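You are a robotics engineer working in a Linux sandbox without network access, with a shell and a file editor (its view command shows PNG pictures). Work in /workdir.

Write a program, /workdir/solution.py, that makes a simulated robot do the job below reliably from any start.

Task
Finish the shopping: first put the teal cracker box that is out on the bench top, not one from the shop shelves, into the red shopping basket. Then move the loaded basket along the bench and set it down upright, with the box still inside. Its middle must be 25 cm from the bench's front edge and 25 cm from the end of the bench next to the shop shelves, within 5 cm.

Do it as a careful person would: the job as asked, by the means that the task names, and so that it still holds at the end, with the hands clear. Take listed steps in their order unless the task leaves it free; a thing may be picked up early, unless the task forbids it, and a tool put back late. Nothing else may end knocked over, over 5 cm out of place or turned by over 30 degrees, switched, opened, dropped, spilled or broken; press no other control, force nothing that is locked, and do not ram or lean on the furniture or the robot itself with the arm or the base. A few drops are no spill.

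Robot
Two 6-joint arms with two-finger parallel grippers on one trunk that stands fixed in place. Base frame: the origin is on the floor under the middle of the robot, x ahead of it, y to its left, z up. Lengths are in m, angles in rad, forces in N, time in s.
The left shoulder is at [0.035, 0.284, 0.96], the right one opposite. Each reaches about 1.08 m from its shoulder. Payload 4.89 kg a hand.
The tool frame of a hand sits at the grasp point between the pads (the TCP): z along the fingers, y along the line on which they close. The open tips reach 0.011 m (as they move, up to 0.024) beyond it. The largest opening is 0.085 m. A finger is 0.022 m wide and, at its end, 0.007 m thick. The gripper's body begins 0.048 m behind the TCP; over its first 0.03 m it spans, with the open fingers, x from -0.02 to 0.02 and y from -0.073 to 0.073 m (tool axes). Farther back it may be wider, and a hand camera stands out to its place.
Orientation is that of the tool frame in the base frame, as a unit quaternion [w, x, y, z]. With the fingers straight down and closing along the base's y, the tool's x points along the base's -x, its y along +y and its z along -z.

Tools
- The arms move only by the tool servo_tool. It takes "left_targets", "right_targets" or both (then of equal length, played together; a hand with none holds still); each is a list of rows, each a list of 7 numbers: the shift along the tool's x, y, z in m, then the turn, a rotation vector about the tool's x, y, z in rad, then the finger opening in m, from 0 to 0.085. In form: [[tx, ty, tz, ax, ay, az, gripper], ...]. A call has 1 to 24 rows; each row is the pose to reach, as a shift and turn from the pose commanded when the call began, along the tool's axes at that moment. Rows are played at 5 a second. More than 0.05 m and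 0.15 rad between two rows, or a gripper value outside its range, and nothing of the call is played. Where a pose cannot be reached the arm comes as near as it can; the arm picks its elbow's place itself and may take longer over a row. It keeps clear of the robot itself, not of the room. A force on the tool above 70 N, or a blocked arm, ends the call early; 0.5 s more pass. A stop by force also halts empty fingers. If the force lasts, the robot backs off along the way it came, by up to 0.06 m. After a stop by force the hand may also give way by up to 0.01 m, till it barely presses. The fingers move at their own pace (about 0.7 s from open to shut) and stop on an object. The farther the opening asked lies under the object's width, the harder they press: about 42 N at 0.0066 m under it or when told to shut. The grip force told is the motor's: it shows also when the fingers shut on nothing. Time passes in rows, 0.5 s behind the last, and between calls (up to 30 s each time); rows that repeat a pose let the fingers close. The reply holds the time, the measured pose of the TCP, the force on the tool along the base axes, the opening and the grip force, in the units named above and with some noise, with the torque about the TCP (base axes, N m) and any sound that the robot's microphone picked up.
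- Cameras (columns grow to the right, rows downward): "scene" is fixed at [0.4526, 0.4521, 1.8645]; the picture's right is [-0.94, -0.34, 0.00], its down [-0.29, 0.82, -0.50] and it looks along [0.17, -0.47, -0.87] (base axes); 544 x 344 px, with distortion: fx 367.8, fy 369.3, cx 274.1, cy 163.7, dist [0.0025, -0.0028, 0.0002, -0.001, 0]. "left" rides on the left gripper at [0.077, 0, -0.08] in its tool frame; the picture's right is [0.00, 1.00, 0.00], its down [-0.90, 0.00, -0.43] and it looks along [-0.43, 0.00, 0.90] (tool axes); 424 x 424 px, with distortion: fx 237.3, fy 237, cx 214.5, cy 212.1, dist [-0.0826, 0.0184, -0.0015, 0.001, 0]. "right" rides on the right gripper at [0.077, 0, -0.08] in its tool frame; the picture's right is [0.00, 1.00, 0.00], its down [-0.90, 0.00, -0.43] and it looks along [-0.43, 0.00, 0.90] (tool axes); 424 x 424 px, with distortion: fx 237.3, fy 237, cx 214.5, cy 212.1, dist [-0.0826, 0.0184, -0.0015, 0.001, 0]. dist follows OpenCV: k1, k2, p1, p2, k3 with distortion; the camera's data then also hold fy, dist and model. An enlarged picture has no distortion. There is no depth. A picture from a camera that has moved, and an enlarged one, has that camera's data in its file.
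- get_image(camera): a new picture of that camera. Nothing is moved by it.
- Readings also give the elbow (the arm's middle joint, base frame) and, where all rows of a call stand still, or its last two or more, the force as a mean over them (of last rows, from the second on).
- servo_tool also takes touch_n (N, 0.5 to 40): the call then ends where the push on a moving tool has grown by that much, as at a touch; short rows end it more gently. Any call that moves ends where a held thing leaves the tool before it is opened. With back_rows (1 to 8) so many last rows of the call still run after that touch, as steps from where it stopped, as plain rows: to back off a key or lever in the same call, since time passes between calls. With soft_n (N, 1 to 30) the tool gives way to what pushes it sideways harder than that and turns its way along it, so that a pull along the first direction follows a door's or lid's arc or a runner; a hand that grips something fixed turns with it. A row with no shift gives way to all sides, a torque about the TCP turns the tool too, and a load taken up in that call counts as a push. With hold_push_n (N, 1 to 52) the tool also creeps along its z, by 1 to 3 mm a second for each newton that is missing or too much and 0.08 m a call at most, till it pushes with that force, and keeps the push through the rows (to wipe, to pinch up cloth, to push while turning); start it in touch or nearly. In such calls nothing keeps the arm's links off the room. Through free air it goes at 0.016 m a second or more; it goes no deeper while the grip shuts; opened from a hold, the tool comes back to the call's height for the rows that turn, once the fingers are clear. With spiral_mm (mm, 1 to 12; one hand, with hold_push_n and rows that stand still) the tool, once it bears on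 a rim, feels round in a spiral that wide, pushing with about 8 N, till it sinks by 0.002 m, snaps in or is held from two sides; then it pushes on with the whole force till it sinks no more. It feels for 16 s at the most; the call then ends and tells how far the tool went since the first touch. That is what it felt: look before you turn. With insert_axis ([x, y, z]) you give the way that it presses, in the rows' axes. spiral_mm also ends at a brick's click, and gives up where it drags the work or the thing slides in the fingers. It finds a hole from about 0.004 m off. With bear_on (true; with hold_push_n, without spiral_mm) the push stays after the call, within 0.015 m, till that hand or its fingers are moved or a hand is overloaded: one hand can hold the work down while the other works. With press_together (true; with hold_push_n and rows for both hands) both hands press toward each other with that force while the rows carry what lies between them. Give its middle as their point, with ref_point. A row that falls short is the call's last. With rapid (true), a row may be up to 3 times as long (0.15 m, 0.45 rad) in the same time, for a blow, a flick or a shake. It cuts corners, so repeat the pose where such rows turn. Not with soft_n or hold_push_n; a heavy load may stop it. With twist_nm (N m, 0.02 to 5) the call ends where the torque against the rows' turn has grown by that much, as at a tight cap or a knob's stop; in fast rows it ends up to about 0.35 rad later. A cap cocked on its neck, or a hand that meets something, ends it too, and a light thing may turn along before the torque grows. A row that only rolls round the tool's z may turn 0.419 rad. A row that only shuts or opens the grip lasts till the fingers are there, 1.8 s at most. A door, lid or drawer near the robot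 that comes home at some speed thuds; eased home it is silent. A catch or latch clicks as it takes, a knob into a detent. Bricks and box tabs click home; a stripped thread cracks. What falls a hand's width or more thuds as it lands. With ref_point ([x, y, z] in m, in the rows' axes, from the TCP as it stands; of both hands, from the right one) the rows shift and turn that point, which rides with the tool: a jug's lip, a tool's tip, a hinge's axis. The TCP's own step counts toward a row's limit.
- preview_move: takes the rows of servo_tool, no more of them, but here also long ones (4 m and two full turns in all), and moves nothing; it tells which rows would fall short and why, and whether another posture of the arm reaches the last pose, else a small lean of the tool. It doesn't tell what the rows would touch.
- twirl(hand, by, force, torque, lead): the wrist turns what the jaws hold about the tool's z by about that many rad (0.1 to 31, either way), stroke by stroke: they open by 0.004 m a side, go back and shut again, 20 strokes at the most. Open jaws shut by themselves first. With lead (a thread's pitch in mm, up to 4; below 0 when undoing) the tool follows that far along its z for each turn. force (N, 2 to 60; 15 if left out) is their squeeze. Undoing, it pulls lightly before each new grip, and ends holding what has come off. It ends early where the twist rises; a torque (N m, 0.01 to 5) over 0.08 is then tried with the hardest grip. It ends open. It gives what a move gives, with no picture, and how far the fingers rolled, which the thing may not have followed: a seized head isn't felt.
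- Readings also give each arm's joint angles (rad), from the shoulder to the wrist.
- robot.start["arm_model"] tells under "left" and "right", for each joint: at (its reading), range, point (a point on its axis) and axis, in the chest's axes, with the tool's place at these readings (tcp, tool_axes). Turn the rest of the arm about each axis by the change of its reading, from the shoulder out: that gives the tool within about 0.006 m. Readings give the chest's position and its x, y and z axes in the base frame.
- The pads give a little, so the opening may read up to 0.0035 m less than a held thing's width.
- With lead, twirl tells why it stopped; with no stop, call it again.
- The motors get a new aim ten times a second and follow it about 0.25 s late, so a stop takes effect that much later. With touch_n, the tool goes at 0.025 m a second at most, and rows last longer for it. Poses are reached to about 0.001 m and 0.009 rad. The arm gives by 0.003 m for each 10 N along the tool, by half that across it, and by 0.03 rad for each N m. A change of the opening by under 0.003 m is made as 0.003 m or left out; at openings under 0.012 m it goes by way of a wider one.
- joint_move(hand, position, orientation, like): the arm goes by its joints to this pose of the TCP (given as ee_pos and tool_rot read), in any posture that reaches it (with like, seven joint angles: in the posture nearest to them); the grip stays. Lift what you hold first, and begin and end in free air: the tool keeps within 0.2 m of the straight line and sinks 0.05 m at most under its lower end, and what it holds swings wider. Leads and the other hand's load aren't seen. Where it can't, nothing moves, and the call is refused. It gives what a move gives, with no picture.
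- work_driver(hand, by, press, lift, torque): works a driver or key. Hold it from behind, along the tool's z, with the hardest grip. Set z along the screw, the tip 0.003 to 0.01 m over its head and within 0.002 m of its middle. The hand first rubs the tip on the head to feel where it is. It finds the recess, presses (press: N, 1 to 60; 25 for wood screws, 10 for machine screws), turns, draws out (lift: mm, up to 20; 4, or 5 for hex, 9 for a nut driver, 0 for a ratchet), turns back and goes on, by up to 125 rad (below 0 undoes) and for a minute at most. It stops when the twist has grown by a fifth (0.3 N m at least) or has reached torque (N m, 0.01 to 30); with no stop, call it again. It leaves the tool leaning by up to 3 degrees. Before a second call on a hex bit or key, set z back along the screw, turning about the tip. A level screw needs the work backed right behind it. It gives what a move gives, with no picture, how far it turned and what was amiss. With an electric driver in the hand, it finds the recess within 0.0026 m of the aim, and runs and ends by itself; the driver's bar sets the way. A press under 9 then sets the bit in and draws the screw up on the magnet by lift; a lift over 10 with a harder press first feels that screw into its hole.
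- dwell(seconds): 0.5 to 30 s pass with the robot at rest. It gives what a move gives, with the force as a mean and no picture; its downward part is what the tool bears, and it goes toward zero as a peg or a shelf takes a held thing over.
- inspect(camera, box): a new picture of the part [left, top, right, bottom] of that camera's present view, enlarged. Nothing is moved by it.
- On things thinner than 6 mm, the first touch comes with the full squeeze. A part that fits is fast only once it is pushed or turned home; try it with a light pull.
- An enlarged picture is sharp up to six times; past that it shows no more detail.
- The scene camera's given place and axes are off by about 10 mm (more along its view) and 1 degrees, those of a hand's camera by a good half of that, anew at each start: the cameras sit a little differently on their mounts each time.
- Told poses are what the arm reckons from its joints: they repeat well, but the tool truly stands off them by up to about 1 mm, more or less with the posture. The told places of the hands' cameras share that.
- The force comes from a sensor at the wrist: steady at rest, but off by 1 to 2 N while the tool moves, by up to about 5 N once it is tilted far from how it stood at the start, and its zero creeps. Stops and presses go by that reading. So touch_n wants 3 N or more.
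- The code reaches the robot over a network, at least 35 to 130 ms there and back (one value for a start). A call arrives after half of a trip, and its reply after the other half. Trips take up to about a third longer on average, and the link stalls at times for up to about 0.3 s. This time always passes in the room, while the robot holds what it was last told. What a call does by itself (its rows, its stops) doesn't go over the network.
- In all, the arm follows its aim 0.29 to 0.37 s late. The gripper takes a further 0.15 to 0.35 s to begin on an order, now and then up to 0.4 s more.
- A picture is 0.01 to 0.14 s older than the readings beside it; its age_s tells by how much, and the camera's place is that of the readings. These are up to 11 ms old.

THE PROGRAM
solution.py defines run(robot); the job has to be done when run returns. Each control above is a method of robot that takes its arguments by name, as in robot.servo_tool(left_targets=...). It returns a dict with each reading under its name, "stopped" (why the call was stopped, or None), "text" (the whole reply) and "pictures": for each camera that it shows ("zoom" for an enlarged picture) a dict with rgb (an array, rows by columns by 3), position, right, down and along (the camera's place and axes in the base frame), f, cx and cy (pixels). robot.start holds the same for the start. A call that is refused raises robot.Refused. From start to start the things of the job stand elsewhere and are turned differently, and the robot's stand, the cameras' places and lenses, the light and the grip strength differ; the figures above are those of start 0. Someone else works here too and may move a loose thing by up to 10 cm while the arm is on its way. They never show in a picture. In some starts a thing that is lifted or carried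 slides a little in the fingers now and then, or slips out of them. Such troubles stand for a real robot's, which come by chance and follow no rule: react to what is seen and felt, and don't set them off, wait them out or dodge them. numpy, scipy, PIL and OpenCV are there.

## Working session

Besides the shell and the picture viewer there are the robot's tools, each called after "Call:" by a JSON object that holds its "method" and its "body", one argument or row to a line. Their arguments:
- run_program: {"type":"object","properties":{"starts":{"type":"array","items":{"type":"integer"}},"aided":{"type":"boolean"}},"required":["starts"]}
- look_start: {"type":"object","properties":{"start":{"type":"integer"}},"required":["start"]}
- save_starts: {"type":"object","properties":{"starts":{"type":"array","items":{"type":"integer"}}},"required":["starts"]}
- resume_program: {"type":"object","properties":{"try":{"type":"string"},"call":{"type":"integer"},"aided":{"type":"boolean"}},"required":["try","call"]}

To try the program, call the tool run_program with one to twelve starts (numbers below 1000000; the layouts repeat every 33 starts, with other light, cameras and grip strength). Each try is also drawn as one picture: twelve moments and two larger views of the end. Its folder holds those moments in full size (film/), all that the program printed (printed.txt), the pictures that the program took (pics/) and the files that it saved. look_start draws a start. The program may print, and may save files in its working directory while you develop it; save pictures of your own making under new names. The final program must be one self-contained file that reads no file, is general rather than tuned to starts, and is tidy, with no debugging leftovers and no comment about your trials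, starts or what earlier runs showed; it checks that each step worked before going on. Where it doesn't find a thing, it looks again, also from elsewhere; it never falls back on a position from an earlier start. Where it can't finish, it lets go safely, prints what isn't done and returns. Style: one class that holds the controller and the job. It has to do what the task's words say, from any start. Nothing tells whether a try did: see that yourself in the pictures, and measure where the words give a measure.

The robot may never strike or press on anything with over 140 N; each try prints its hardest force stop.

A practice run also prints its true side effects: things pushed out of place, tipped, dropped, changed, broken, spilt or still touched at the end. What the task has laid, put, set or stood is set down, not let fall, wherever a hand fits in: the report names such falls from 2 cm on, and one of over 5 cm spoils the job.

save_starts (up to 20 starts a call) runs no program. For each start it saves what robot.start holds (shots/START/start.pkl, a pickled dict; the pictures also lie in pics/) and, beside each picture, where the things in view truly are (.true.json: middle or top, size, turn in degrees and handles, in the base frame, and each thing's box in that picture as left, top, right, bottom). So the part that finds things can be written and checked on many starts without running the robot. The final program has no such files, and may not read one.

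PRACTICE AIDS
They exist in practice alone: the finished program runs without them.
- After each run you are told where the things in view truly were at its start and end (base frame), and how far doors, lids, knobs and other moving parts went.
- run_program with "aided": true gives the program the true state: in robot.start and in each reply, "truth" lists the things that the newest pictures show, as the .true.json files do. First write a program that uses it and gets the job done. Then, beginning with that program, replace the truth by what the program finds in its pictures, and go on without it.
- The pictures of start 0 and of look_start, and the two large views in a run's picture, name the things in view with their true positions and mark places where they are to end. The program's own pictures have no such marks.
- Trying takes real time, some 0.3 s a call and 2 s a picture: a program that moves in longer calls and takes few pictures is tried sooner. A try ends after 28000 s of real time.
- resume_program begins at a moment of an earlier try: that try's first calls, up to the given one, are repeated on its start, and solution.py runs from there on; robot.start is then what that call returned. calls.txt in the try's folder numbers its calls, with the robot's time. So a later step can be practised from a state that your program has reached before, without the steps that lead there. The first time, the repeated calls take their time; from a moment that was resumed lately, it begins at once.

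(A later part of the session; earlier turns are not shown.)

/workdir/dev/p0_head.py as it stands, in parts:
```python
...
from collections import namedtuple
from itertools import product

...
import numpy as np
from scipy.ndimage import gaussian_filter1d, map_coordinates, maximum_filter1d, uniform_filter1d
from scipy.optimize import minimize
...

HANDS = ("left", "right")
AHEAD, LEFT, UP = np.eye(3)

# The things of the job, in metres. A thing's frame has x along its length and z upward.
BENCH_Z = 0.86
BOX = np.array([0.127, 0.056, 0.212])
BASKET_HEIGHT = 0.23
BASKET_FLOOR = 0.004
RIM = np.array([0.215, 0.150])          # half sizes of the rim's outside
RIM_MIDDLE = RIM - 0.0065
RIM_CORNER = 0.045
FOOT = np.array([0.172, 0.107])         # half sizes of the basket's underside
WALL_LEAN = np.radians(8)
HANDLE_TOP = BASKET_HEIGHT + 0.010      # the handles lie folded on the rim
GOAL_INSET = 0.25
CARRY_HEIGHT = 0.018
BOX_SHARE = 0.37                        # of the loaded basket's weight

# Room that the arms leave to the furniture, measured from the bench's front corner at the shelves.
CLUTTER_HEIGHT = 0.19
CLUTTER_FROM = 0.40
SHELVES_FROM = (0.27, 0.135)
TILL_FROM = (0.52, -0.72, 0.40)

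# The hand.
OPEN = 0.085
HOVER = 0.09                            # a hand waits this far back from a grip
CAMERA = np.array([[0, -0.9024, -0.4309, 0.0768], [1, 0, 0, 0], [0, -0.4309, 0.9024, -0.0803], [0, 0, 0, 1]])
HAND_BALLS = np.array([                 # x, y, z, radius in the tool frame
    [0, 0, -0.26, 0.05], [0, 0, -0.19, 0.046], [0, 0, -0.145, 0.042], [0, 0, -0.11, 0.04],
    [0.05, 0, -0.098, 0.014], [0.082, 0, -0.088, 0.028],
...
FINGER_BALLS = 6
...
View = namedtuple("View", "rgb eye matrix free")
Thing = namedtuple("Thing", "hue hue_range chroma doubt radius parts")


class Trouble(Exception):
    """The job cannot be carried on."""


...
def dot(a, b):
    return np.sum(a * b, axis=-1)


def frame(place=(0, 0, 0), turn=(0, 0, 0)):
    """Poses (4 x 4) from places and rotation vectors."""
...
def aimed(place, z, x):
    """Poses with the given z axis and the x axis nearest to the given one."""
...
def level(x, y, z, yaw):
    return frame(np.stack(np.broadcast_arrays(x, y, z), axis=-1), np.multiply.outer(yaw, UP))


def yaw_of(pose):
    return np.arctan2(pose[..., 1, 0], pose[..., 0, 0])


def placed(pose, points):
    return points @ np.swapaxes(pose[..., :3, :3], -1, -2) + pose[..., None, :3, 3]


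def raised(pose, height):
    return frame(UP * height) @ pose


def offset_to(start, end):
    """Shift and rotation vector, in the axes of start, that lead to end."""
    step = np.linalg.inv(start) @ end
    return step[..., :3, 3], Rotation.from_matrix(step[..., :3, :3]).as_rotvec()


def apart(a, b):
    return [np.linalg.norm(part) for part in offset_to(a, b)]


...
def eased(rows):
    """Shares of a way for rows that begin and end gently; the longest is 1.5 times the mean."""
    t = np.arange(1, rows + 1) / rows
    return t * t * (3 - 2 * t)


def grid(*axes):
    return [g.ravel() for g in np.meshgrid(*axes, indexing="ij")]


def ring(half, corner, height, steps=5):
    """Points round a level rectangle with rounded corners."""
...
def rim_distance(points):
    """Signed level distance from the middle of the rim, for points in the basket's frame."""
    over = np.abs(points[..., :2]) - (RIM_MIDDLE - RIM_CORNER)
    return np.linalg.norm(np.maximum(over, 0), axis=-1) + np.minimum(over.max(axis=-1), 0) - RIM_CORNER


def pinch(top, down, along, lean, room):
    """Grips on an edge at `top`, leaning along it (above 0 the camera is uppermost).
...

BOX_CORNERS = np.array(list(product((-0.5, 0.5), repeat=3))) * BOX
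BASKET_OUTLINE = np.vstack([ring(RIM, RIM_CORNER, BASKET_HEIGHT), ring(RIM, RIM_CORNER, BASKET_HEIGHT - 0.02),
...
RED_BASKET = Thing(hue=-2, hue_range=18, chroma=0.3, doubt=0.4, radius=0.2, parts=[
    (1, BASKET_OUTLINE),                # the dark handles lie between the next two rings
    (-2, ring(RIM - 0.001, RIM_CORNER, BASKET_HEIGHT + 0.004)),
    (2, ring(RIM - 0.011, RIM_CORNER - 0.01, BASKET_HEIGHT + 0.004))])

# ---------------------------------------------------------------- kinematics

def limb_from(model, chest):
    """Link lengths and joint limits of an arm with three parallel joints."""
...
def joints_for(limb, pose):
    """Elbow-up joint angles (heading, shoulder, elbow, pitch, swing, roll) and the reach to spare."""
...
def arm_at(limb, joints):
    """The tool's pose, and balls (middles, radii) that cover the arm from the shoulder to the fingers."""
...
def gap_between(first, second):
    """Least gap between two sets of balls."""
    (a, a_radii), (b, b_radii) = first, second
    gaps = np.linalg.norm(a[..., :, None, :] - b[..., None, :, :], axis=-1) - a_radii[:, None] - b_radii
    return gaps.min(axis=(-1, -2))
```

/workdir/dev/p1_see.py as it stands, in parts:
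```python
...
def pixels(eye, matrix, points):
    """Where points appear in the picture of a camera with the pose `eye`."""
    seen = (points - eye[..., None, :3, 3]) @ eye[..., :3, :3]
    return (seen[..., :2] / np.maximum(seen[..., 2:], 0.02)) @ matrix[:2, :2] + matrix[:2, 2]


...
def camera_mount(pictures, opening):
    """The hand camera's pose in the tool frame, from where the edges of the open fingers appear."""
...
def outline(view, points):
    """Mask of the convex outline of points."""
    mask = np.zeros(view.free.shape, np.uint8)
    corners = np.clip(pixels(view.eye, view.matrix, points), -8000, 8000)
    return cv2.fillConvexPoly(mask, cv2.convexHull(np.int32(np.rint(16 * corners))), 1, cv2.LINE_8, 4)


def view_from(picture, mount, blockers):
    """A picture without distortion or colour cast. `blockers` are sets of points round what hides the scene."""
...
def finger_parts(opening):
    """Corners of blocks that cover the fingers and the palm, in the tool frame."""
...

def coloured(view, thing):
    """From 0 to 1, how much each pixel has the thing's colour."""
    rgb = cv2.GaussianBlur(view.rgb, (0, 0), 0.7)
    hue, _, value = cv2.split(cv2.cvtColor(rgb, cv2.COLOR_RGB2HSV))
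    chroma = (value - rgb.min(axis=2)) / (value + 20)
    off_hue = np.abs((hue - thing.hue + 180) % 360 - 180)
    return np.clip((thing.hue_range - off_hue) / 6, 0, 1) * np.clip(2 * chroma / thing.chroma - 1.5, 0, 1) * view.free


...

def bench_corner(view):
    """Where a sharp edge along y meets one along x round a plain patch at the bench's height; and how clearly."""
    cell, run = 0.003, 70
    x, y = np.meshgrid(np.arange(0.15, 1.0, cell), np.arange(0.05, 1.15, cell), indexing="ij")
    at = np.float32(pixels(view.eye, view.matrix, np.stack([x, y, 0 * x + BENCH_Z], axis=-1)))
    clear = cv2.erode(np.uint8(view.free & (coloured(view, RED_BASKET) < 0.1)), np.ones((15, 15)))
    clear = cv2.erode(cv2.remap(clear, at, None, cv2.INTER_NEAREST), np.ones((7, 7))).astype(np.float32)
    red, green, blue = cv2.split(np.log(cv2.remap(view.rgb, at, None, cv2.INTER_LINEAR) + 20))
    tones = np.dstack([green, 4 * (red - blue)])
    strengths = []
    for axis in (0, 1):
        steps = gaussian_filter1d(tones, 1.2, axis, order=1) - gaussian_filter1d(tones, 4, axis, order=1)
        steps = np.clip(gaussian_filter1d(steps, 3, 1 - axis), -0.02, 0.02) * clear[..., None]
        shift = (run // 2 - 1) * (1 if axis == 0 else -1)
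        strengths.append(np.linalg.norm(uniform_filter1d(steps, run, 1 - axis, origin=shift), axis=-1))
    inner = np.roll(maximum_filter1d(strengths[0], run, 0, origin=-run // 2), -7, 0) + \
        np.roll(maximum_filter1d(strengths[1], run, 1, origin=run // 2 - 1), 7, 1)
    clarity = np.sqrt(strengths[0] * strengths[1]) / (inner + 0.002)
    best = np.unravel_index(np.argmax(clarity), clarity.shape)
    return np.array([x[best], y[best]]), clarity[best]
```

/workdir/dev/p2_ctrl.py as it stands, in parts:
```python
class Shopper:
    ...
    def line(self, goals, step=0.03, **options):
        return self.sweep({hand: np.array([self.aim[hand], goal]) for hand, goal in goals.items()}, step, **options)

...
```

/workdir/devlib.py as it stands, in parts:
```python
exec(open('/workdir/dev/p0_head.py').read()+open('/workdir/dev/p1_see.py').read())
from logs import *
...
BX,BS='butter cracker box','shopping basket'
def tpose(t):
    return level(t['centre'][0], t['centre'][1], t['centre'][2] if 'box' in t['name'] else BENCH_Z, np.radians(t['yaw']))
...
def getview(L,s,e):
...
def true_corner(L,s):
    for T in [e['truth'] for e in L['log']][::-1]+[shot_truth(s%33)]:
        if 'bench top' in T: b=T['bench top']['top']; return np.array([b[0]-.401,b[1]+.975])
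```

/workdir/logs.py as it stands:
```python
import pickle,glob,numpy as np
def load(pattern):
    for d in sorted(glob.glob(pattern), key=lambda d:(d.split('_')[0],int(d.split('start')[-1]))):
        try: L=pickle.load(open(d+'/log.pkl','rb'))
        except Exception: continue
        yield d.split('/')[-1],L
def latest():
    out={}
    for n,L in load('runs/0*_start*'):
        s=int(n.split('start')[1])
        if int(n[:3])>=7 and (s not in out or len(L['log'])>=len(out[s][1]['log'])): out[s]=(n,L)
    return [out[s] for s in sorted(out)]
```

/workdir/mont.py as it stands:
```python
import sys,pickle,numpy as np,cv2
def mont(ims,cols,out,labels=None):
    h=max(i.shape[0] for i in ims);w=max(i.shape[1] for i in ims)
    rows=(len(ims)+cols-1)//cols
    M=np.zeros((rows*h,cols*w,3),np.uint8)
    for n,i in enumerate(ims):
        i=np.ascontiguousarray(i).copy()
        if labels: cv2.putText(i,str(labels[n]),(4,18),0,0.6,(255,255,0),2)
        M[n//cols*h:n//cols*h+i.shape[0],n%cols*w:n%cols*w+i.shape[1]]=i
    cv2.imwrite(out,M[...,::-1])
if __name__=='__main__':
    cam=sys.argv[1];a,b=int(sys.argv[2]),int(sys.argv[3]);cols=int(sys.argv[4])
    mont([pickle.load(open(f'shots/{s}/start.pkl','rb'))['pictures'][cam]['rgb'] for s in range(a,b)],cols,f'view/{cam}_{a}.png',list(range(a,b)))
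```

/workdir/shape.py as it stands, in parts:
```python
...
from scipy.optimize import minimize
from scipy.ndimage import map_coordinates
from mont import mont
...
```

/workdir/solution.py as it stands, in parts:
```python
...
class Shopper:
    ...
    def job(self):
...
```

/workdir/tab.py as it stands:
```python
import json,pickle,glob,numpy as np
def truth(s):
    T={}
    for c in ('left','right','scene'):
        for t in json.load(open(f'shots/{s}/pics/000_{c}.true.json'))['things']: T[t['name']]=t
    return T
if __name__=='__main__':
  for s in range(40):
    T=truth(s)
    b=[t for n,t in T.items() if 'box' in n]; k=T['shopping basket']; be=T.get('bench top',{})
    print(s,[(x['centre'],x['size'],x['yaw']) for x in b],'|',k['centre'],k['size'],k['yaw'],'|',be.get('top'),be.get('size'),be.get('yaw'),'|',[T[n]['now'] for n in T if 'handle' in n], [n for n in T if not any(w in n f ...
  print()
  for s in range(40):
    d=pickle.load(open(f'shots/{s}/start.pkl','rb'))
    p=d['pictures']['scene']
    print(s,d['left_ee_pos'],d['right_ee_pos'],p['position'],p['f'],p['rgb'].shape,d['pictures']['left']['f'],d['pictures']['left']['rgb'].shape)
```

View /workdir/view/m.png

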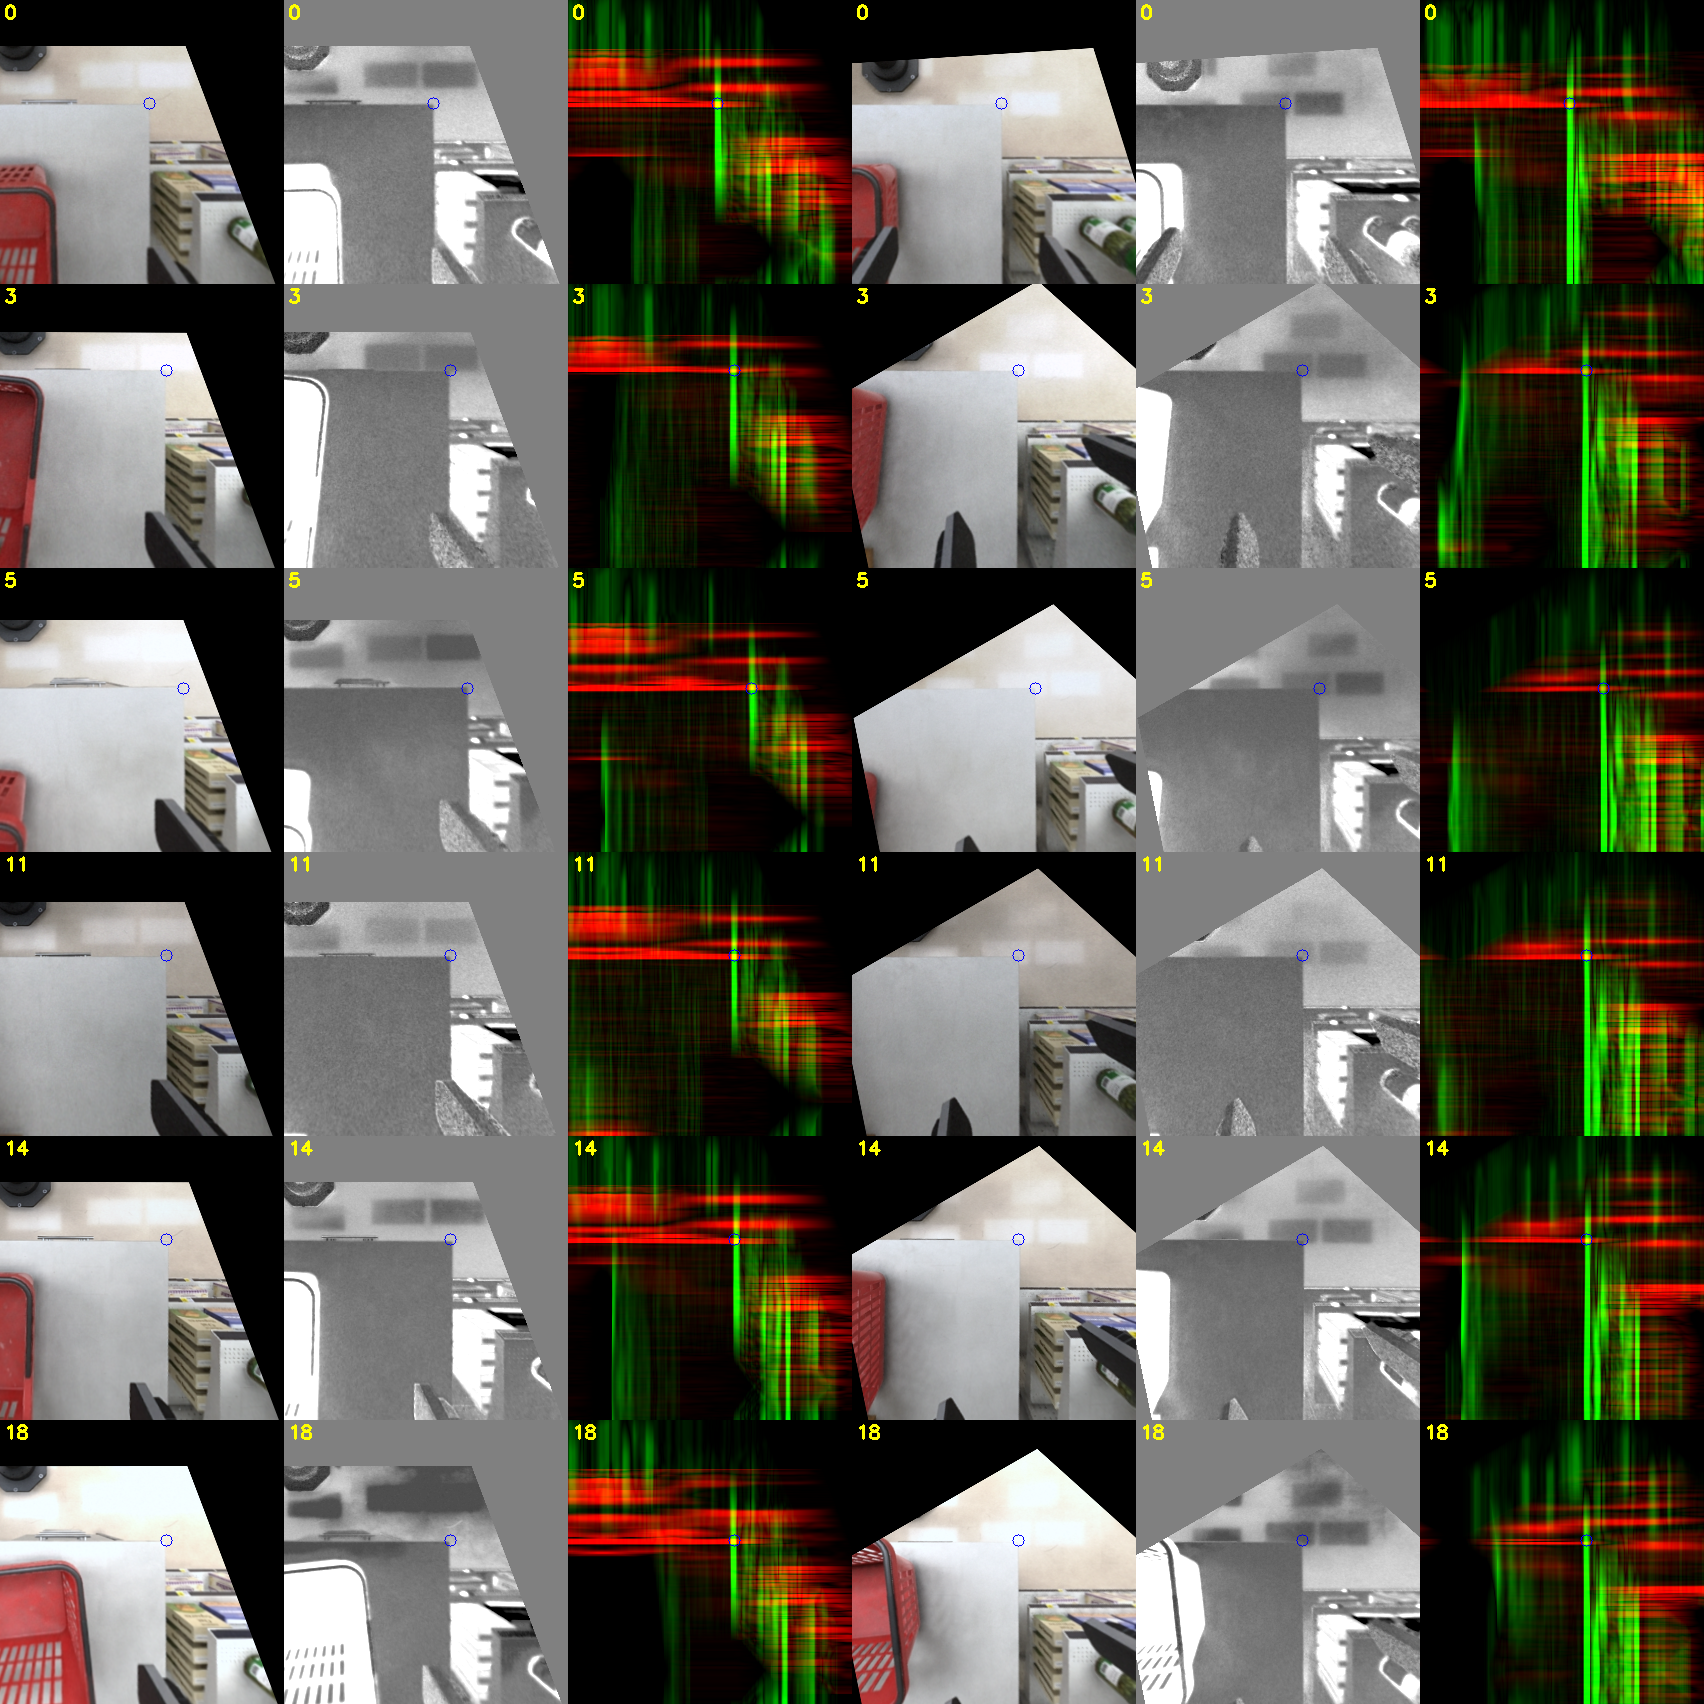

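```bash
cd /workdir; python3 - <<'E'
s=open('dev/p1_see.py').read()
s=s[:s.index('def bench_corner(')]
s+='''def bench_corner(views, beside):
    """The bench's front corner on the robot's left, and how clear it is. The bench's tint is taken near `beside`."""
    cell = 0.003
    x, y = np.meshgrid(np.arange(beside[0] + 0.1, 0.1, -cell), np.arange(beside[1] - 0.4, 1.2, cell), indexing="ij")
    known = (x > beside[0] - 0.05) & (y < beside[1] + 0.35)
    votes = []
    for view in views:
        at = np.float32(pixels(view.eye, view.matrix, np.stack([x, y, 0 * x + BENCH_Z], axis=-1)))
        clear = cv2.erode(np.uint8(view.free & (coloured(view, RED_BASKET) < 0.1)), np.ones((11, 11)))
        clear = cv2.remap(clear, at, None, cv2.INTER_NEAREST) > 0
        red, _, blue = cv2.split(np.log(cv2.GaussianBlur(cv2.remap(view.rgb, at, None, cv2.INTER_LINEAR), (0, 0), 1) + 20))
        if np.sum(clear & known) > 300:
            off = np.abs(red - blue - np.median((red - blue)[clear & known]))
            votes.append(np.where(clear, np.clip(2.5 - off / 0.02, -1, 1), 2))
    vote = np.min(votes + [0 * x + 2], axis=0)
    vote[vote > 1] = 0
    row, column = np.unravel_index(np.argmax(vote.cumsum(axis=0).cumsum(axis=1)), vote.shape)
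    front = vote[:, max(column - 100, 0):column + 1].mean(axis=1)
    end = vote[max(row - 70, 0):row + 1].mean(axis=0)
    steps = [(line[max(i - 8, 0):i].sum() - line[i + 1:i + 9].sum()) / 16 for line, i in ((front, row), (end, column))]
    return np.array([x[row, column] - cell / 2, y[row, column] + cell / 2]), min(steps)
'''
open('dev/p1_see.py','w').write(s)
s=open('dev/p0_head.py').read()
s=s.replace("from scipy.ndimage import gaussian_filter1d, map_coordinates, maximum_filter1d, uniform_filter1d","from scipy.ndimage import map_coordinates")
open('dev/p0_head.py','w').write(s)
E
cat > tcorner.py <<'E'
from devlib import *
np.set_printoptions(precision=1,suppress=True,linewidth=200)
import time
for n,L in latest():
    s=int(n.split('start')[1]); c=true_corner(L,s); o=[]
    V={e['tag']+e['hand'][0]:getview(L,s,e) for e in L['log'] if e['tag'] in('survey','corner','watch0')}
    b=tpose(L['log'][1]['truth'][BS])[:3,3]
    for ks in (['surveyl'],['cornerl'],['surveyl','surveyr'],['surveyl','surveyr','cornerl']):
        t=time.time(); p,q=bench_corner([V[k] for k in ks],b); o.append(f"{((p-c)*1e3).round().astype(int)} {q:.2f}")
    print(s,*[x.ljust(24) for x in o])
print(time.time()-t)
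E
python3 tcorner.py
```

```text
0 [0 0] 0.70               [-3  0] 0.20             [-3  0] 0.76             [0 0] 0.53              
1 [4 3] 0.72               [-2  9] 0.46             [-2  3] 0.70             [1 3] 0.81              
2 [-3 -5] 0.71             [-36  34] 0.01           [ 0 -5] 0.64             [ 3 -5] 0.60            
3 [-13  -2] 0.14           [-4  1] 0.48             [-22  -2] 0.09           [-7 -5] 0.58            
4 [ -3 -17] 0.71           [-15  -2] 0.48           [  0 -17] 0.72           [  0 -17] 0.79          
5 [-105  241] 0.00         [-252  481] 0.00         [-120  241] 0.00         [-123  481] 0.00        
6 [-5  3] 0.72             [-29   3] 0.34           [-5  3] 0.72             [-5  3] 0.85            
7 [-10  -3] 0.20           [-13   0] 0.41           [-22  -3] 0.06           [-10  -3] 0.47          
8 [-7  0] 0.65             [-28   0] 0.46           [-7  0] 0.65             [-7  0] 0.73            
9 [ -3 -13] 0.70           [-27   5] 0.44           [ -3 -13] 0.70           [ -3 -13] 0.70          
10 [-6 -4] 0.70             [-30   5] 0.46           [-3 -4] 0.71             [-3 -4] 0.74            
11 [1 0] 0.66               [-20   6] 0.42           [-2  0] 0.65             [-2  0] 0.79            
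12 [-53   8] 0.01           [-275  197] 0.01         [-32   8] 0.00           [-23   8] 0.31          
13 [-3 -8] 0.55             [-189  214] 0.15         [-3 -8] 0.55             [-3 -8] 0.31            
14 [0 5] 0.71               [-33   5] 0.33           [0 5] 0.71               [0 5] 0.81              
15 [-7  0] 0.67             [-19   0] 0.43           [-4  0] 0.69             [-4  0] 0.84            
16 [-4  1] 0.61             [-4  4] 0.35             [2 1] 0.44               [2 1] 0.43              
17 [-2 -7] 0.67             [-23   2] 0.35           [-5 -7] 0.65             [-2 -7] 0.77            
18 [-2 -5] 0.19             [-275  199] 0.06         [-2 -5] 0.19             [-2 -5] 0.33            
19 [0 3] 0.74               [0 3] 0.46               [-3  3] 0.73             [0 3] 0.76              
20 [ 0 -1] 0.71             [-27   5] 0.39           [ 0 -1] 0.71             [ 0 -1] 0.82            
21 [-12   6] 0.38           [-9  6] 0.53             [-15   6] 0.30           [-9  3] 0.63            
22 [-12  -6] 0.59           [-48   0] 0.38           [-9 -6] 0.59             [-9 -6] 0.33            
23 [-3 -5] 0.73             [-15   1] 0.35           [-3 -5] 0.73             [-3 -5] 0.83            
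24 [-9  3] -0.10            [84  3] 0.07             [108   3] 0.18           [141   3] 0.19          
0.1661970615386963
```

```bash
cd /workdir; python3 - <<'E'
s=open('dev/p1_see.py').read()
s=s[:s.index('def bench_corner(')]
s+='''def bench_corner(view, beyond):
    """The bench's front corner past y = `beyond`: two sharp edges round a plain patch. Also how clear it is."""
    cell, run = 0.003, 80
    x, y = np.meshgrid(np.arange(0.15, 1.0, cell), np.arange(1.1, beyond - run * cell, -cell), indexing="ij")
    at = np.float32(pixels(view.eye, view.matrix, np.stack([x, y, 0 * x + BENCH_Z], axis=-1)))
    clear = cv2.erode(np.uint8(view.free & (coloured(view, RED_BASKET) < 0.1)), np.ones((11, 11)))
    clear = cv2.erode(cv2.remap(clear, at, None, cv2.INTER_NEAREST), np.ones((7, 7)))[..., None]
    red, green, blue = cv2.split(np.log(cv2.remap(view.rgb, at, None, cv2.INTER_LINEAR) + 20))
    tones = np.dstack([green, 3 * (red - blue)])
    edges, inside = [], 0.002
    for axis in (0, 1):
        slopes = np.clip(gaussian_filter1d(gaussian_filter1d(tones, 1.2, axis, order=1), 2, 1 - axis), -0.03, 0.03)
        slopes = uniform_filter1d(slopes * clear, run, 1 - axis, origin=-run // 2)
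        edge = np.linalg.norm(slopes, axis=-1) - np.linalg.norm(gaussian_filter1d(slopes, 4, axis), axis=-1)
        edges.append(np.maximum(edge, 0))
        inside += np.roll(maximum_filter1d(edges[-1], 50, axis, origin=-25), -4, axis)
    clarity = np.sqrt(edges[0] * edges[1]) / inside * (y > beyond)
    best = np.unravel_index(np.argmax(clarity), clarity.shape)
    return np.array([x[best], y[best]]), clarity[best]
'''
open('dev/p1_see.py','w').write(s)
s=open('dev/p0_head.py').read()
s=s.replace("from scipy.ndimage import map_coordinates","from scipy.ndimage import gaussian_filter1d, map_coordinates, maximum_filter1d, uniform_filter1d")
open('dev/p0_head.py','w').write(s)
E
cat > tcorner.py <<'E'
from devlib import *
np.set_printoptions(precision=1,suppress=True,linewidth=200)
import time
for n,L in latest():
    s=int(n.split('start')[1]); c=true_corner(L,s); o=[]
    b=tpose(L['log'][1]['truth'][BS])[:3,3]
    for e in L['log']:
        if e['hand']=='left' and e['tag'] in('survey','corner','watch0'):
            t=time.time(); p,q=bench_corner(getview(L,s,e),b[1]+0.15); o.append(f"{e['tag'][:3]} {((p-c)*1e3).round().astype(int)} {q:.1f}")
    print(s,*[x.ljust(24) for x in o])
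print(time.time()-t)
E
python3 tcorner.py
```

```text
0 sur [ 5 -4] 4.6          cor [ 161 -280] 3.2      wat [ 128 -175] 1.9     
1 sur [8 1] 3.9            cor [8 1] 4.0            wat [  -7 -338] 0.8     
2 sur [ 3 -8] 4.6          cor [ 6 -5] 4.6          wat [ -78 -386] 1.3     
3 sur [-2 -6] 3.2          cor [ 4 -9] 2.4          wat [ -47 -339] 1.5     
4 sur [  2 -17] 3.9        cor [  8 -11] 3.5        wat [ 116 -338] 1.5     
5 sur [ 0 -2] 3.4          cor [ 0 -5] 2.7          wat [   6 -212] 0.9     
6 sur [-1  3] 4.2          cor [-1 -3] 4.1          wat [-226 -513] 1.4     
7 sur [ 1 -8] 3.7          cor [ 1 -8] 3.6          wat [ 109 -302] 0.8     
8 sur [-3 -3] 3.5          cor [ 0 -6] 3.2          wat [   9 -183] 1.2     
9 sur [  6 -17] 3.9        cor [  9 -11] 4.1        wat [  12 -188] 1.6     
10 sur [ 0 -5] 4.5          cor [ 3 -5] 3.7          wat [ -45 -401] 1.7     
11 sur [ 5 -6] 4.0          cor [ 5 -3] 3.2          wat [ 260 -546] 0.7     
12 sur [4 3] 5.4            cor [1 0] 4.8            wat [   4 -210] 1.2     
13 sur [  3 -12] 3.9        cor [ 9 -6] 3.6          wat [ -84 -291] 0.7     
14 sur [8 0] 4.1            cor [2 0] 5.2            wat [ -34 -339] 1.4     
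15 sur [2 0] 4.1            cor [ 2 -3] 4.3          wat [ -67 -375] 2.2     
16 sur [ 2 -4] 4.3          cor [ 5 -7] 3.4          wat [   2 -322] 1.2     
17 sur [ 2 -9] 5.1          cor [ 5 -6] 4.2          wat [11  0] 2.3         
18 sur [ 6 -6] 3.7          cor [ 9 -3] 4.1          wat [   0 -234] 1.6     
19 sur [ 6 -1] 4.3          cor [ 9 -4] 3.9          wat [ 192 -535] 0.9     
20 sur [ 5 -3] 5.1          cor [ 5 -3] 5.2          wat [   5 -339] 0.6     
21 sur [-2  2] 5.1          cor [-2 -1] 3.7          wat [   1 -187] 1.0     
22 sur [ 0 -6] 4.3          cor [ 0 -6] 3.9          wat [15 -9] 2.4         
23 sur [ 2 -8] 3.6          cor [ 5 -5] 3.3          wat [   8 -485] 0.6     
24 sur [ 0 -4] 3.6          cor [ 3 -4] 3.0          wat [-108 -457] 2.1     
0.1891162395477295
```

```bash
cd /workdir; mkdir -p old; cp dev/*.py old/; python3 - <<'E'
import re
s=open('dev/p0_head.py').read()
a=s.index('# The things of the job'); b=s.index('# The hand.')
s=s[:a]+'''# The things of the job, in metres. A thing's frame has x along its length and z upward.
BENCH_Z = 0.86
UPRIGHT, ON_EDGE, FLAT = (0.127, 0.055, 0.212), (0.212, 0.055, 0.127), (0.212, 0.127, 0.055)
BOX_GRIP = 16                           # N; much more would crush the box
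BOX_SHARE = 0.37                        # of the loaded basket's weight
BASKET_HEIGHT = 0.23
BASKET_FLOOR = 0.004
RIM = np.array([0.215, 0.150])          # half sizes of the rim's outside
RIM_MIDDLE = RIM - 0.0065
RIM_CORNER = 0.045
FOOT = np.array([0.172, 0.107])         # half sizes of the basket's underside
WALL_LEAN = np.radians(8)
HANDLE_TOP = BASKET_HEIGHT + 0.010      # the handles lie folded on the rim
CARRY_HEIGHT = 0.03
GOAL = np.array([0.25, -0.25, 0])       # from the bench's front corner at the shelves
GOAL_TOLERANCE = 0.025

# Blocks that the arms keep out of (least and greatest x, y, z), measured from that corner.
FURNITURE = np.array([
    [(0, -3, -1), (1, 0, 0.04)],                    # the bench and the small things on it
    [(0.43, -3, 0), (1, -0.85, 0.10)],              # the till's keys
    [(0.48, -3, 0), (1, -0.42, 0.20)],              # the scanner and the carton
    [(0.52, -3, 0), (1, -0.72, 0.40)],              # the till's display
    [(0.09, -3, 0), (0.17, -1.195, 0.185)],         # other goods
    [(0.27, 0.135, -1), (3, 3, 2)]])                # the shelves

'''+s[b:]
s=s.replace('''HOVER = 0.09                            # a hand waits this far back from a grip
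''','''RIM_OPEN = 0.058
HOVER = 0.09                            # a hand waits this far back from a grip
''')
s=s.replace('''Thing = namedtuple("Thing", "hue hue_range chroma doubt radius parts")


class Trouble(Exception):
    """The job cannot be carried on."""
''','''Colour = namedtuple("Colour", "hue hue_range chroma doubt")
Shape = namedtuple("Shape", "colour size height parts")
Sighting = namedtuple("Sighting", "shape pose seen match spill")


class Trouble(Exception):
    """A step did not work."""
''')
a=s.index('BOX_CORNERS ='); b=s.index('# ---------------------------------------------------------------- kinematics')
s=s[:a]+'''def standoff(grip):
    """Where a hand waits before and after a grip: back along its fingers, and above the basket."""
    pose = grip @ frame(-HOVER * UP)
    pose[..., 2, 3] = np.maximum(pose[..., 2, 3], BENCH_Z + HANDLE_TOP + 0.035)
    return pose


def downward(x, y):
    return aimed([x, y, BENCH_Z + 0.47], -UP, -AHEAD)


CUBE = np.array(list(product((-0.5, 0.5), repeat=3)))
TEAL = Colour(hue=172, hue_range=26, chroma=0.17, doubt=0.25)
RED = Colour(hue=-2, hue_range=18, chroma=0.3, doubt=0.4)
BOXES = [Shape(TEAL, size, BENCH_Z + size[2] / 2, [(1, CUBE * size)]) for size in (UPRIGHT, ON_EDGE, FLAT)]
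BASKET = Shape(RED, (*(2 * RIM), BASKET_HEIGHT), BENCH_Z, [
    (1, np.vstack([ring(RIM, RIM_CORNER, BASKET_HEIGHT), ring(RIM, RIM_CORNER, BASKET_HEIGHT - 0.02),
                   ring(FOOT, 0.025, 0.002)])),
    (-2, ring(RIM - 0.001, RIM_CORNER, BASKET_HEIGHT + 0.004)),         # the dark handles lie between these two
    (2, ring(RIM - 0.011, RIM_CORNER - 0.01, BASKET_HEIGHT + 0.004))])
PARKED = {"left": downward(0.42, 0.42), "right": downward(0.42, -0.45)}


'''+s[b:]
s=s.replace("from itertools import product","from itertools import combinations, product")
open('dev/p0_head.py','w').write(s)

s=open('dev/p1_see.py').read()
a=s.index('def coloured('); b=s.index('def bench_corner(')
s=s[:a]+'''def coloured(view, colour):
    """From 0 to 1, how much each pixel has the colour."""
    rgb = cv2.GaussianBlur(view.rgb, (0, 0), 0.7)
    hue, _, value = cv2.split(cv2.cvtColor(rgb, cv2.COLOR_RGB2HSV))
    chroma = (value - rgb.min(axis=2)) / (value + 20)
    off_hue = np.abs((hue - colour.hue + 180) % 360 - 180)
    return np.clip((colour.hue_range - off_hue) / 6, 0, 1) * np.clip(2 * chroma / colour.chroma - 1.5, 0, 1) * view.free


def fit(views, shape, guesses):
    """The level pose, near one of the guesses, whose outline best covers the shape's colour; and its score."""
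    evidence = [np.float32((coloured(view, shape.colour) - shape.colour.doubt) * view.free) for view in views]

    def moved(pose, change):
        return frame([change[0], change[1], 0]) @ pose @ frame(turn=UP * change[2] * 2 / shape.size[0])

    def loss(change, start, parts):
        pose = moved(start, change)
        return -sum(weight * cv2.sumElems(cv2.copyTo(image, outline(view, placed(pose, points))))[0]
                    for view, image in zip(views, evidence) for weight, points in parts)

    def improved(starts, step, parts):
        options = dict(initial_simplex=step * np.eye(4, 3, -1), xatol=abs(step) / 20, fatol=np.inf, maxfev=120)
        found = [minimize(loss, np.zeros(3), (start, parts), "Nelder-Mead", options=options) for start in starts]
        best = np.argmin([result.fun for result in found])
        return moved(starts[best], found[best].x), -found[best].fun

    rough = improved(guesses, 0.03, shape.parts[:1])[0]
    again = improved([rough], -0.02, shape.parts[:1])[0]
    pose = improved([guesses[0], rough, again], 0.01, shape.parts)[0]
    return improved([pose], -0.005, shape.parts)


def guesses_from(views, shape, bench_end):
    """Poses on the bench that put the shape on the largest patches of its colour."""
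    middle = BENCH_Z + shape.size[2] / 2
    spots = []
    for view in views:
        mask = cv2.morphologyEx(np.uint8(coloured(view, shape.colour) > 0.5), cv2.MORPH_CLOSE, np.ones((7, 7)))
        _, _, stats, centres = cv2.connectedComponentsWithStats(mask)
        for area, centre in zip(stats[1:, cv2.CC_STAT_AREA], centres[1:]):
            ray = view.eye[:3, :3] @ np.linalg.solve(view.matrix, [*centre, 1])
            x, y, _ = view.eye[:3, 3] + ray * (middle - view.eye[2, 3]) / min(ray[2], -0.1)
            if area > 150 and y < bench_end:
                spots.append((area, x, y))
    return [level(x, y, shape.height, yaw) for _, x, y in sorted(spots, reverse=True)[:2]
            for yaw in np.radians([0, 45, 90, 135])]


def agreement(views, shape, pose):
    """Shares of the shape's outline that are in view and that have its colour, and of that colour close outside."""
    whole, seen, inside, around, outside = np.full(5, 1e-6)
    for view in views:
        colour, points = coloured(view, shape.colour), placed(pose, shape.parts[0][1])
        mask = outline(view, points)
        wider = cv2.dilate(mask, np.ones((21, 21))) > cv2.dilate(mask, np.ones((9, 9)))
        whole += cv2.contourArea(cv2.convexHull(np.float32(pixels(view.eye, view.matrix, points))))
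        seen += np.sum(mask * view.free)
        inside += np.sum(mask * colour)
        around += np.sum(wider * view.free)
        outside += np.sum(wider * colour)
    return seen / whole, inside / (seen + 100), outside / (around + 100)


def sight(views, shapes, last=None, bench_end=np.inf):
    """The shape and pose that explain the views best, or None. Of two equal turns, the one nearer the last pose."""
    found = []
    for shape in shapes:
        guesses = [] if last is None else [level(*last[:2, 3], shape.height, yaw_of(last))]
        guesses += guesses_from(views, shape, bench_end)
        if guesses:
            found.append((shape, *fit(views, shape, guesses)))
    if not found:
        return None
    shape, pose, score = max(found, key=lambda result: result[2])
    if last is not None and dot(pose[:3, 0], last[:3, 0]) < 0:
        pose = pose @ frame(turn=np.pi * UP)
    return Sighting(shape, pose, *agreement(views, shape, pose)) if score > 100 else None


def certain(sighting, seen):
    """Whether a sighting fits its pictures well, with at least that share of the thing in view."""
    return sighting is not None and sighting.seen > seen and sighting.match > 0.42 and sighting.spill < 0.08


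'''+s[b:]
s=s.replace("coloured(view, RED_BASKET)","coloured(view, RED)")
s=s.replace("    clarity = np.sqrt(edges[0] * edges[1]) / inside * (y > beyond)\n","    clarity = np.sqrt(edges[0] * edges[1]) / inside * uniform_filter(np.float32(clear[..., 0]), 50, origin=-25)\n    clarity[y < beyond] = 0\n")
open('dev/p1_see.py','w').write(s)
s=open('dev/p0_head.py').read()
s=s.replace("maximum_filter1d, uniform_filter1d","maximum_filter1d, uniform_filter, uniform_filter1d")
open('dev/p0_head.py','w').write(s)
E
cat > dev/p2_ctrl.py <<'E'


class Shopper:
    """Controller of the two arms, and the job."""

    def __init__(self, robot):
        self.robot = robot
        self.reading = robot.start
        chest = np.array(robot.start["chest position"])
        self.limb = {hand: limb_from(robot.start["arm_model"][hand], chest) for hand in HANDS}
        self.aim = {hand: self.measured(hand) for hand in HANDS}
        self.opening = dict.fromkeys(HANDS, OPEN)
        self.mount = dict.fromkeys(HANDS, CAMERA)
        self.unloaded = {}              # for each hand that is at a grip, its upward force before it took hold
        self.corner = None
        self.basket = None
        self.box = None
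        self.box_shape = BOXES[0]
        self.grip = None                # the right hand's pose in the box's frame, while it holds the box

    # ------------------------------------------------------------ moving

    def measured(self, hand):
        w, x, y, z = self.reading[hand + "_tool_rot"]
        return frame(self.reading[hand + "_ee_pos"], Rotation.from_quat([x, y, z, w]).as_rotvec())

    def play(self, paths, **options):
        """Run the hands through their poses, one to a row. False if a call was stopped."""
        for first in range(0, len(next(iter(paths.values()))), 24):
            part = {hand: path[first:first + 24] for hand, path in paths.items()}
            rows = {hand + "_targets": [[*shift, *turn, self.opening[hand]] for shift, turn in
                                        zip(*(v.tolist() for v in offset_to(self.aim[hand], path)))]
                    for hand, path in part.items()}
            self.reading = self.robot.servo_tool(**rows, **options)
            stopped = bool(self.reading["stopped"])
            for hand, path in part.items():
                self.aim[hand] = self.measured(hand) if stopped else path[-1]
            if stopped:
                return False
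        return True

    def sweep(self, paths, step=0.045, **options):
        """Follow finely drawn paths together from where the hands are, starting and ending gently."""
        paths = {hand: np.concatenate([[self.aim[hand]], path]) for hand, path in paths.items()}
        paces = [np.maximum(np.linalg.norm(shift, axis=-1) / step, np.linalg.norm(turn, axis=-1) / (3 * step))
                 for shift, turn in (offset_to(path[:-1], path[1:]) for path in paths.values())]
        way = np.concatenate([[0], np.cumsum(np.max(paces, axis=0) + 1e-9)])
        at = np.interp(eased(int(1.5 * way[-1]) + 1) * way[-1], way, np.arange(len(way)))
        before = np.minimum(at.astype(int), len(way) - 2)
        share = (at - before)[:, None]
        rows = {}
        for hand, path in paths.items():
            shift, turn = offset_to(path[before], path[before + 1])
            rows[hand] = path[before] @ frame(shift * share, turn * share)
        return self.play(rows, **options)

    def line(self, goals, step=0.03, **options):
        return self.sweep({hand: [goal] for hand, goal in goals.items()}, step, **options)

    def set_fingers(self, hands, opening):
        self.opening.update(dict.fromkeys(hands, opening))
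        self.play({hand: np.array([self.aim[hand]] * 3) for hand in hands})

    def upward_forces(self, hands):
        self.reading = self.robot.dwell(seconds=0.6)
        return {hand: self.reading[hand + "_mean force"][2] for hand in hands}

    def route(self, goals):
        """Paths through free air to the goals, directly or by a detour; None if there are none."""
        now = {hand: joints_for(self.limb[hand], self.aim[hand])[0] for hand in HANDS}
        ends = {hand: joints_for(self.limb[hand], goals.get(hand, self.aim[hand]))[0] for hand in HANDS}
        for way in ("direct", "high", "parked"):
            arms = {}
            for hand in HANDS:
                middle = (now[hand] + ends[hand]) / 2
                if hand in goals and way == "high":
                    middle[1] -= 0.2
                if hand in goals and way == "parked":
                    middle[:5] = joints_for(self.limb[hand], PARKED[hand])[0][:5]
                joints = np.concatenate([np.linspace(now[hand], middle, 30), np.linspace(middle, ends[hand], 30)])
                arms[hand] = arm_at(self.limb[hand], joints)
            gaps = [self.clearance(*arms[hand][1:]).min(axis=-1) for hand in goals]
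            gaps += [arms[hand][0][:, 2, 3] - BENCH_Z - UPRIGHT[2] - 0.03 for hand in goals]
            gaps.append(gap_between(arms["left"][1:], arms["right"][1:]) - 0.015)
            if all(gap.min() > min(0.02, gap[0] - 0.003, gap[-1] - 0.003) for gap in gaps):
                return {hand: arms[hand][0] for hand in goals}
        return None

    def park(self):
        """Bring the empty hands out of the way, the one that is free to go first."""
        for hand in HANDS + HANDS:
            if hand not in self.unloaded and apart(self.aim[hand], PARKED[hand])[0] > 0.01:
                paths = self.route({hand: PARKED[hand]})
                if paths is not None:
                    self.sweep(paths)

    def travel(self, goals):
        """Bring empty hands to the goals; if the arms are in each other's way, they are parked first."""
        paths = self.route(goals)
        if paths is None:
            self.park()
            paths = self.route(goals)
        if paths is None:
            raise Trouble("there is no free way for the arms")
        if not self.sweep(paths) or any(apart(self.measured(hand), goals[hand])[0] > 0.01 for hand in goals):
            raise Trouble("an arm did not get to its place")

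    # ------------------------------------------------------------ holding

    def reach_for(self, grips):
        """Feel the way from the standoffs to the grips."""
        self.unloaded = self.upward_forces(grips)
        self.line(grips, touch_n=7)
        if any(apart(self.aim[hand], grip)[0] > 0.006 for hand, grip in grips.items()):
            raise Trouble("a hand met something on the way to its grip")

    def holds(self, hand):
        return (self.reading[hand + "_grasp_force"] > 5
                and self.reading[hand + "_gripper_width"] > max(self.opening[hand] + 0.001, 0.006))

    def bring(self, paths, step, **options):
        """Move what the hands hold."""
        arrived = self.sweep(paths, step, **options)
        if not all(self.holds(hand) for hand in paths):
            raise Trouble("the load slipped out of the fingers")
        if not arrived:
            raise Trouble("the load met something on its way")

    def set_down(self):
        """Lower the hands that hold something until it stands and they no longer bear its weight."""
        hands = [hand for hand in self.unloaded if self.holds(hand)]
        for stage in range(12):
            forces = self.upward_forces(hands)
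            bearing = [hand for hand in hands if self.holds(hand) and forces[hand] < self.unloaded[hand] - 2]
            if not bearing:
                return
            if stage == 0 or not self.reading["stopped"] and stage % 4 == 0:
                self.line({hand: raised(self.aim[hand], -0.05) for hand in bearing}, 0.006, touch_n=4)
            else:
                self.line({hand: raised(self.aim[hand], -0.002) for hand in bearing})

    def let_go(self):
        """Set down whatever is held, open the fingers and draw the hands back."""
        hands = list(self.unloaded)
        if hands:
            self.set_down()
            self.set_fingers(hands, OPEN if len(hands) == 1 else RIM_OPEN)
            self.unloaded, self.grip = {}, None
            self.line({hand: standoff(self.aim[hand]) for hand in hands})
        self.opening = dict.fromkeys(HANDS, OPEN)

    # ------------------------------------------------------------ planning

    def clearance(self, middles, radii, basket=None):
        """Gaps from each of an arm's balls to the furniture and the basket."""
        gaps = middles[..., 2] - BENCH_Z - HANDLE_TOP + np.maximum(0.35 - middles[..., 0], 0) * 3
        if self.corner is not None:
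            places = (middles - self.corner)[..., None, :]
            gaps = np.maximum(FURNITURE[:, 0] - places, places - FURNITURE[:, 1]).max(axis=-1).min(axis=-1)
        basket = self.basket if basket is None else basket
        if basket is not None:
            inside = placed(np.linalg.inv(basket), middles)
            above = np.maximum(inside[..., 2] - HANDLE_TOP + 0.006, 0)
            gaps = np.minimum(gaps, np.hypot(rim_distance(inside), above) - 0.006)
        return gaps - radii

    def strain(self, hand, paths, held_basket=None):
        """How near paths (..., poses, 4, 4) come to the arm's limits and to things; inf beyond. Also the arm's balls."""
        joints, spare = joints_for(self.limb[hand], paths)
        _, middles, radii = arm_at(self.limb[hand], joints)
        gaps = self.clearance(middles, radii, held_basket)
        gap = gaps[..., :-FINGER_BALLS].min(axis=-1)
        cost = (15 * np.maximum(0.06 - spare, 0) + 15 * np.maximum(0.025 - gap, 0)
                + np.maximum(np.abs(joints[..., 4]) - 0.7, 0) + np.maximum(np.abs(joints[..., 5]) - 2.7, 0))
        if held_basket is None:
            cost += 30 * np.maximum(0.008 - gaps[..., -FINGER_BALLS:].min(axis=-1), 0)
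        cost = np.where((spare > 0.008) & (gap > 0), cost, np.inf).max(axis=-1)
        wraps = np.any(np.abs(np.diff(joints[..., 5], axis=-1)) > np.pi, axis=-1)
        return np.where(wraps, np.inf, cost), (middles, radii)

    def balls(self, hand, poses):
        """The balls of an arm at all these poses, as one set."""
        _, middles, radii = arm_at(self.limb[hand], joints_for(self.limb[hand], np.reshape(poses, (-1, 4, 4)))[0])
        return middles.reshape(-1, 3), np.tile(radii, len(middles))

    def view_pose(self, hand, target, distance, avoid, elsewhere=False):
        """A pose from which the hand's camera looks down on target, clear of the other hand's poses `avoid`."""
        tilt, side, roll = grid(np.radians([8, 20, 32, 44]), np.radians(np.arange(0, 360, 30)),
                                np.radians(np.arange(0, 360, 30)))
        ray = np.stack([np.sin(tilt) * np.cos(side), np.sin(tilt) * np.sin(side), -np.cos(tilt)], axis=-1)
        eyes = aimed(target - distance * ray, ray, np.stack([np.cos(roll), np.sin(roll), 0 * roll], axis=-1))
        poses = eyes @ frame(turn=-0.24 * AHEAD) @ np.linalg.inv(CAMERA)
        cost, (middles, radii) = self.strain(hand, poses[:, None])
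        gap = gap_between((middles[:, 0], radii), self.balls(OTHER[hand], avoid))
        moves = joints_for(self.limb[hand], poses)[0] - joints_for(self.limb[hand], self.aim[hand])[0]
        cost = cost + 1.5 * tilt**2 + 0.08 * np.abs(moves).sum(axis=-1) + 5 * np.maximum(0.12 - gap, 0)
        cost[(gap < 0.04) | (poses[:, 2, 3] < BENCH_Z + HANDLE_TOP + 0.06)] = np.inf
        if elsewhere:
            cost[np.linalg.norm(eyes[:, :3, 3] - (self.aim[hand] @ CAMERA)[:3, 3], axis=-1) < 0.1] = np.inf
        return poses[np.argmin(cost)] if np.isfinite(cost.min()) else None

    def plan_lift(self, grip):
        """Poses of the box from where it stands to above the rim's height, drawing in if the reach asks for it."""
        t = np.linspace(0, 1, 7)
        draw, side = grid([0, 0.04, 0.08, 0.12, 0.17, 0.22], np.radians([180, 155, 205, 250]))
        shifts = np.stack([np.outer(draw * np.cos(side), t**2), np.outer(draw * np.sin(side), t**2),
                           np.outer(0 * draw + HANDLE_TOP + 0.035, t)], axis=-1)
        paths = frame(shifts) @ self.box
        cost = self.strain("right", paths @ grip)[0] + 4 * draw
        corners = placed(np.linalg.inv(self.basket) @ paths[:, :-1], CUBE * self.box_shape.size)
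        narrower = np.tan(WALL_LEAN) * np.maximum(BASKET_HEIGHT - corners[..., 2], 0)
        cost += 100 * np.maximum(0.025 - (rim_distance(corners) + narrower).min(axis=(-1, -2)), 0)
        return paths[np.argmin(cost)], cost.min()

    def plan_drop(self, box, grip):
        """For a box held up at `box`: its poses across to over the basket, its pose in the basket, and the cost."""
        size = self.box_shape.size
        turns = np.radians(np.arange(-180, 181, 15))
        yaws = yaw_of(box) + turns - yaw_of(self.basket)
        extent = np.stack([np.abs(np.cos(yaws)), np.abs(np.sin(yaws))], axis=-1)
        extent = (extent * size[0] + extent[:, ::-1] * size[1]) / 2
        shares = np.stack(grid(*[[0, -0.5, 0.5, -1, 1]] * 2), axis=-1)
        spots, cost = [], 0.06 * np.abs(turns)
        for room, height, weight in ((RIM - 0.055, box[2, 3] - BENCH_Z, 2), (FOOT - 0.03, BASKET_FLOOR + size[2] / 2, 8)):
            xy = (room - extent)[:, None] * shares
            poses = self.basket @ level(xy[..., 0], xy[..., 1], height, yaws[:, None])
            costs = self.strain("right", (poses @ grip)[:, :, None])[0] + weight * np.linalg.norm(xy, axis=-1)
            spots.append(poses[np.arange(len(turns)), np.argmin(costs, axis=1)])
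            cost = cost + np.where(np.all(extent < room, axis=-1), costs.min(axis=1), np.inf)
        over, down = spots
        t = np.linspace(0, 1, 13)
        across = level(*np.moveaxis(box[:3, 3] + (over[:, None, :3, 3] - box[:3, 3]) * t[:, None], -1, 0),
                       yaw_of(box) + np.outer(turns, t))
        cost = cost + self.strain("right", np.concatenate([across, down[:, None]], axis=1) @ grip)[0]
        best = np.argmin(cost)
        return across[best], down[best], cost[best]

    def plan_box_grip(self):
        """The tool's pose in the box's frame, across its top and leaning as the reach asks; and poses on its way."""
        best = (np.inf, None, None)
        for side, lean in product((1, -1), np.radians([0, 15, 25, 35, 45, -15])):
            grip = pinch(UP * self.box_shape.size[2] / 2, -UP, side * AHEAD, lean, 0.028)
            lift, cost = self.plan_lift(grip)
            cost += self.strain("right", np.array([standoff(self.box @ grip), self.box @ grip]))[0] + 1.2 * lean**2
            if cost < best[0]:
                across, down, drop_cost = self.plan_drop(lift[-1], grip)
                if cost + drop_cost < best[0]:
                    best = (cost + drop_cost, grip, np.array([*across[::4], down]) @ grip)
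        if best[1] is None:
            raise Trouble("the box and the basket are not both within reach")
        return best[1:]

    def carry_path(self, turn, shares):
        """Poses of the basket from where it stands to the goal; it turns only once it is out in the open."""
        start, goal = self.basket[:3, 3], self.corner + GOAL
        return level(start[0] + (goal[0] - start[0]) * np.minimum(2 * shares, 1),
                     start[1] + (goal[1] - start[1]) * shares, BENCH_Z,
                     yaw_of(self.basket) + turn * np.clip(1.5 * shares - 0.5, 0, 1))

    def plan_carry(self):
        """Two grips on the rim (in the basket's frame) with the load's middle between them, and the basket's turn."""
        box = np.linalg.inv(self.basket) @ self.box
        balance = BOX_SHARE * box[:2, 3]
        angles = np.radians(np.arange(0, 360, 5))
        rays = np.stack([np.cos(angles), np.sin(angles)], axis=-1) + 1e-9
        runs = (RIM_MIDDLE - np.sign(rays) * balance) / np.abs(rays)
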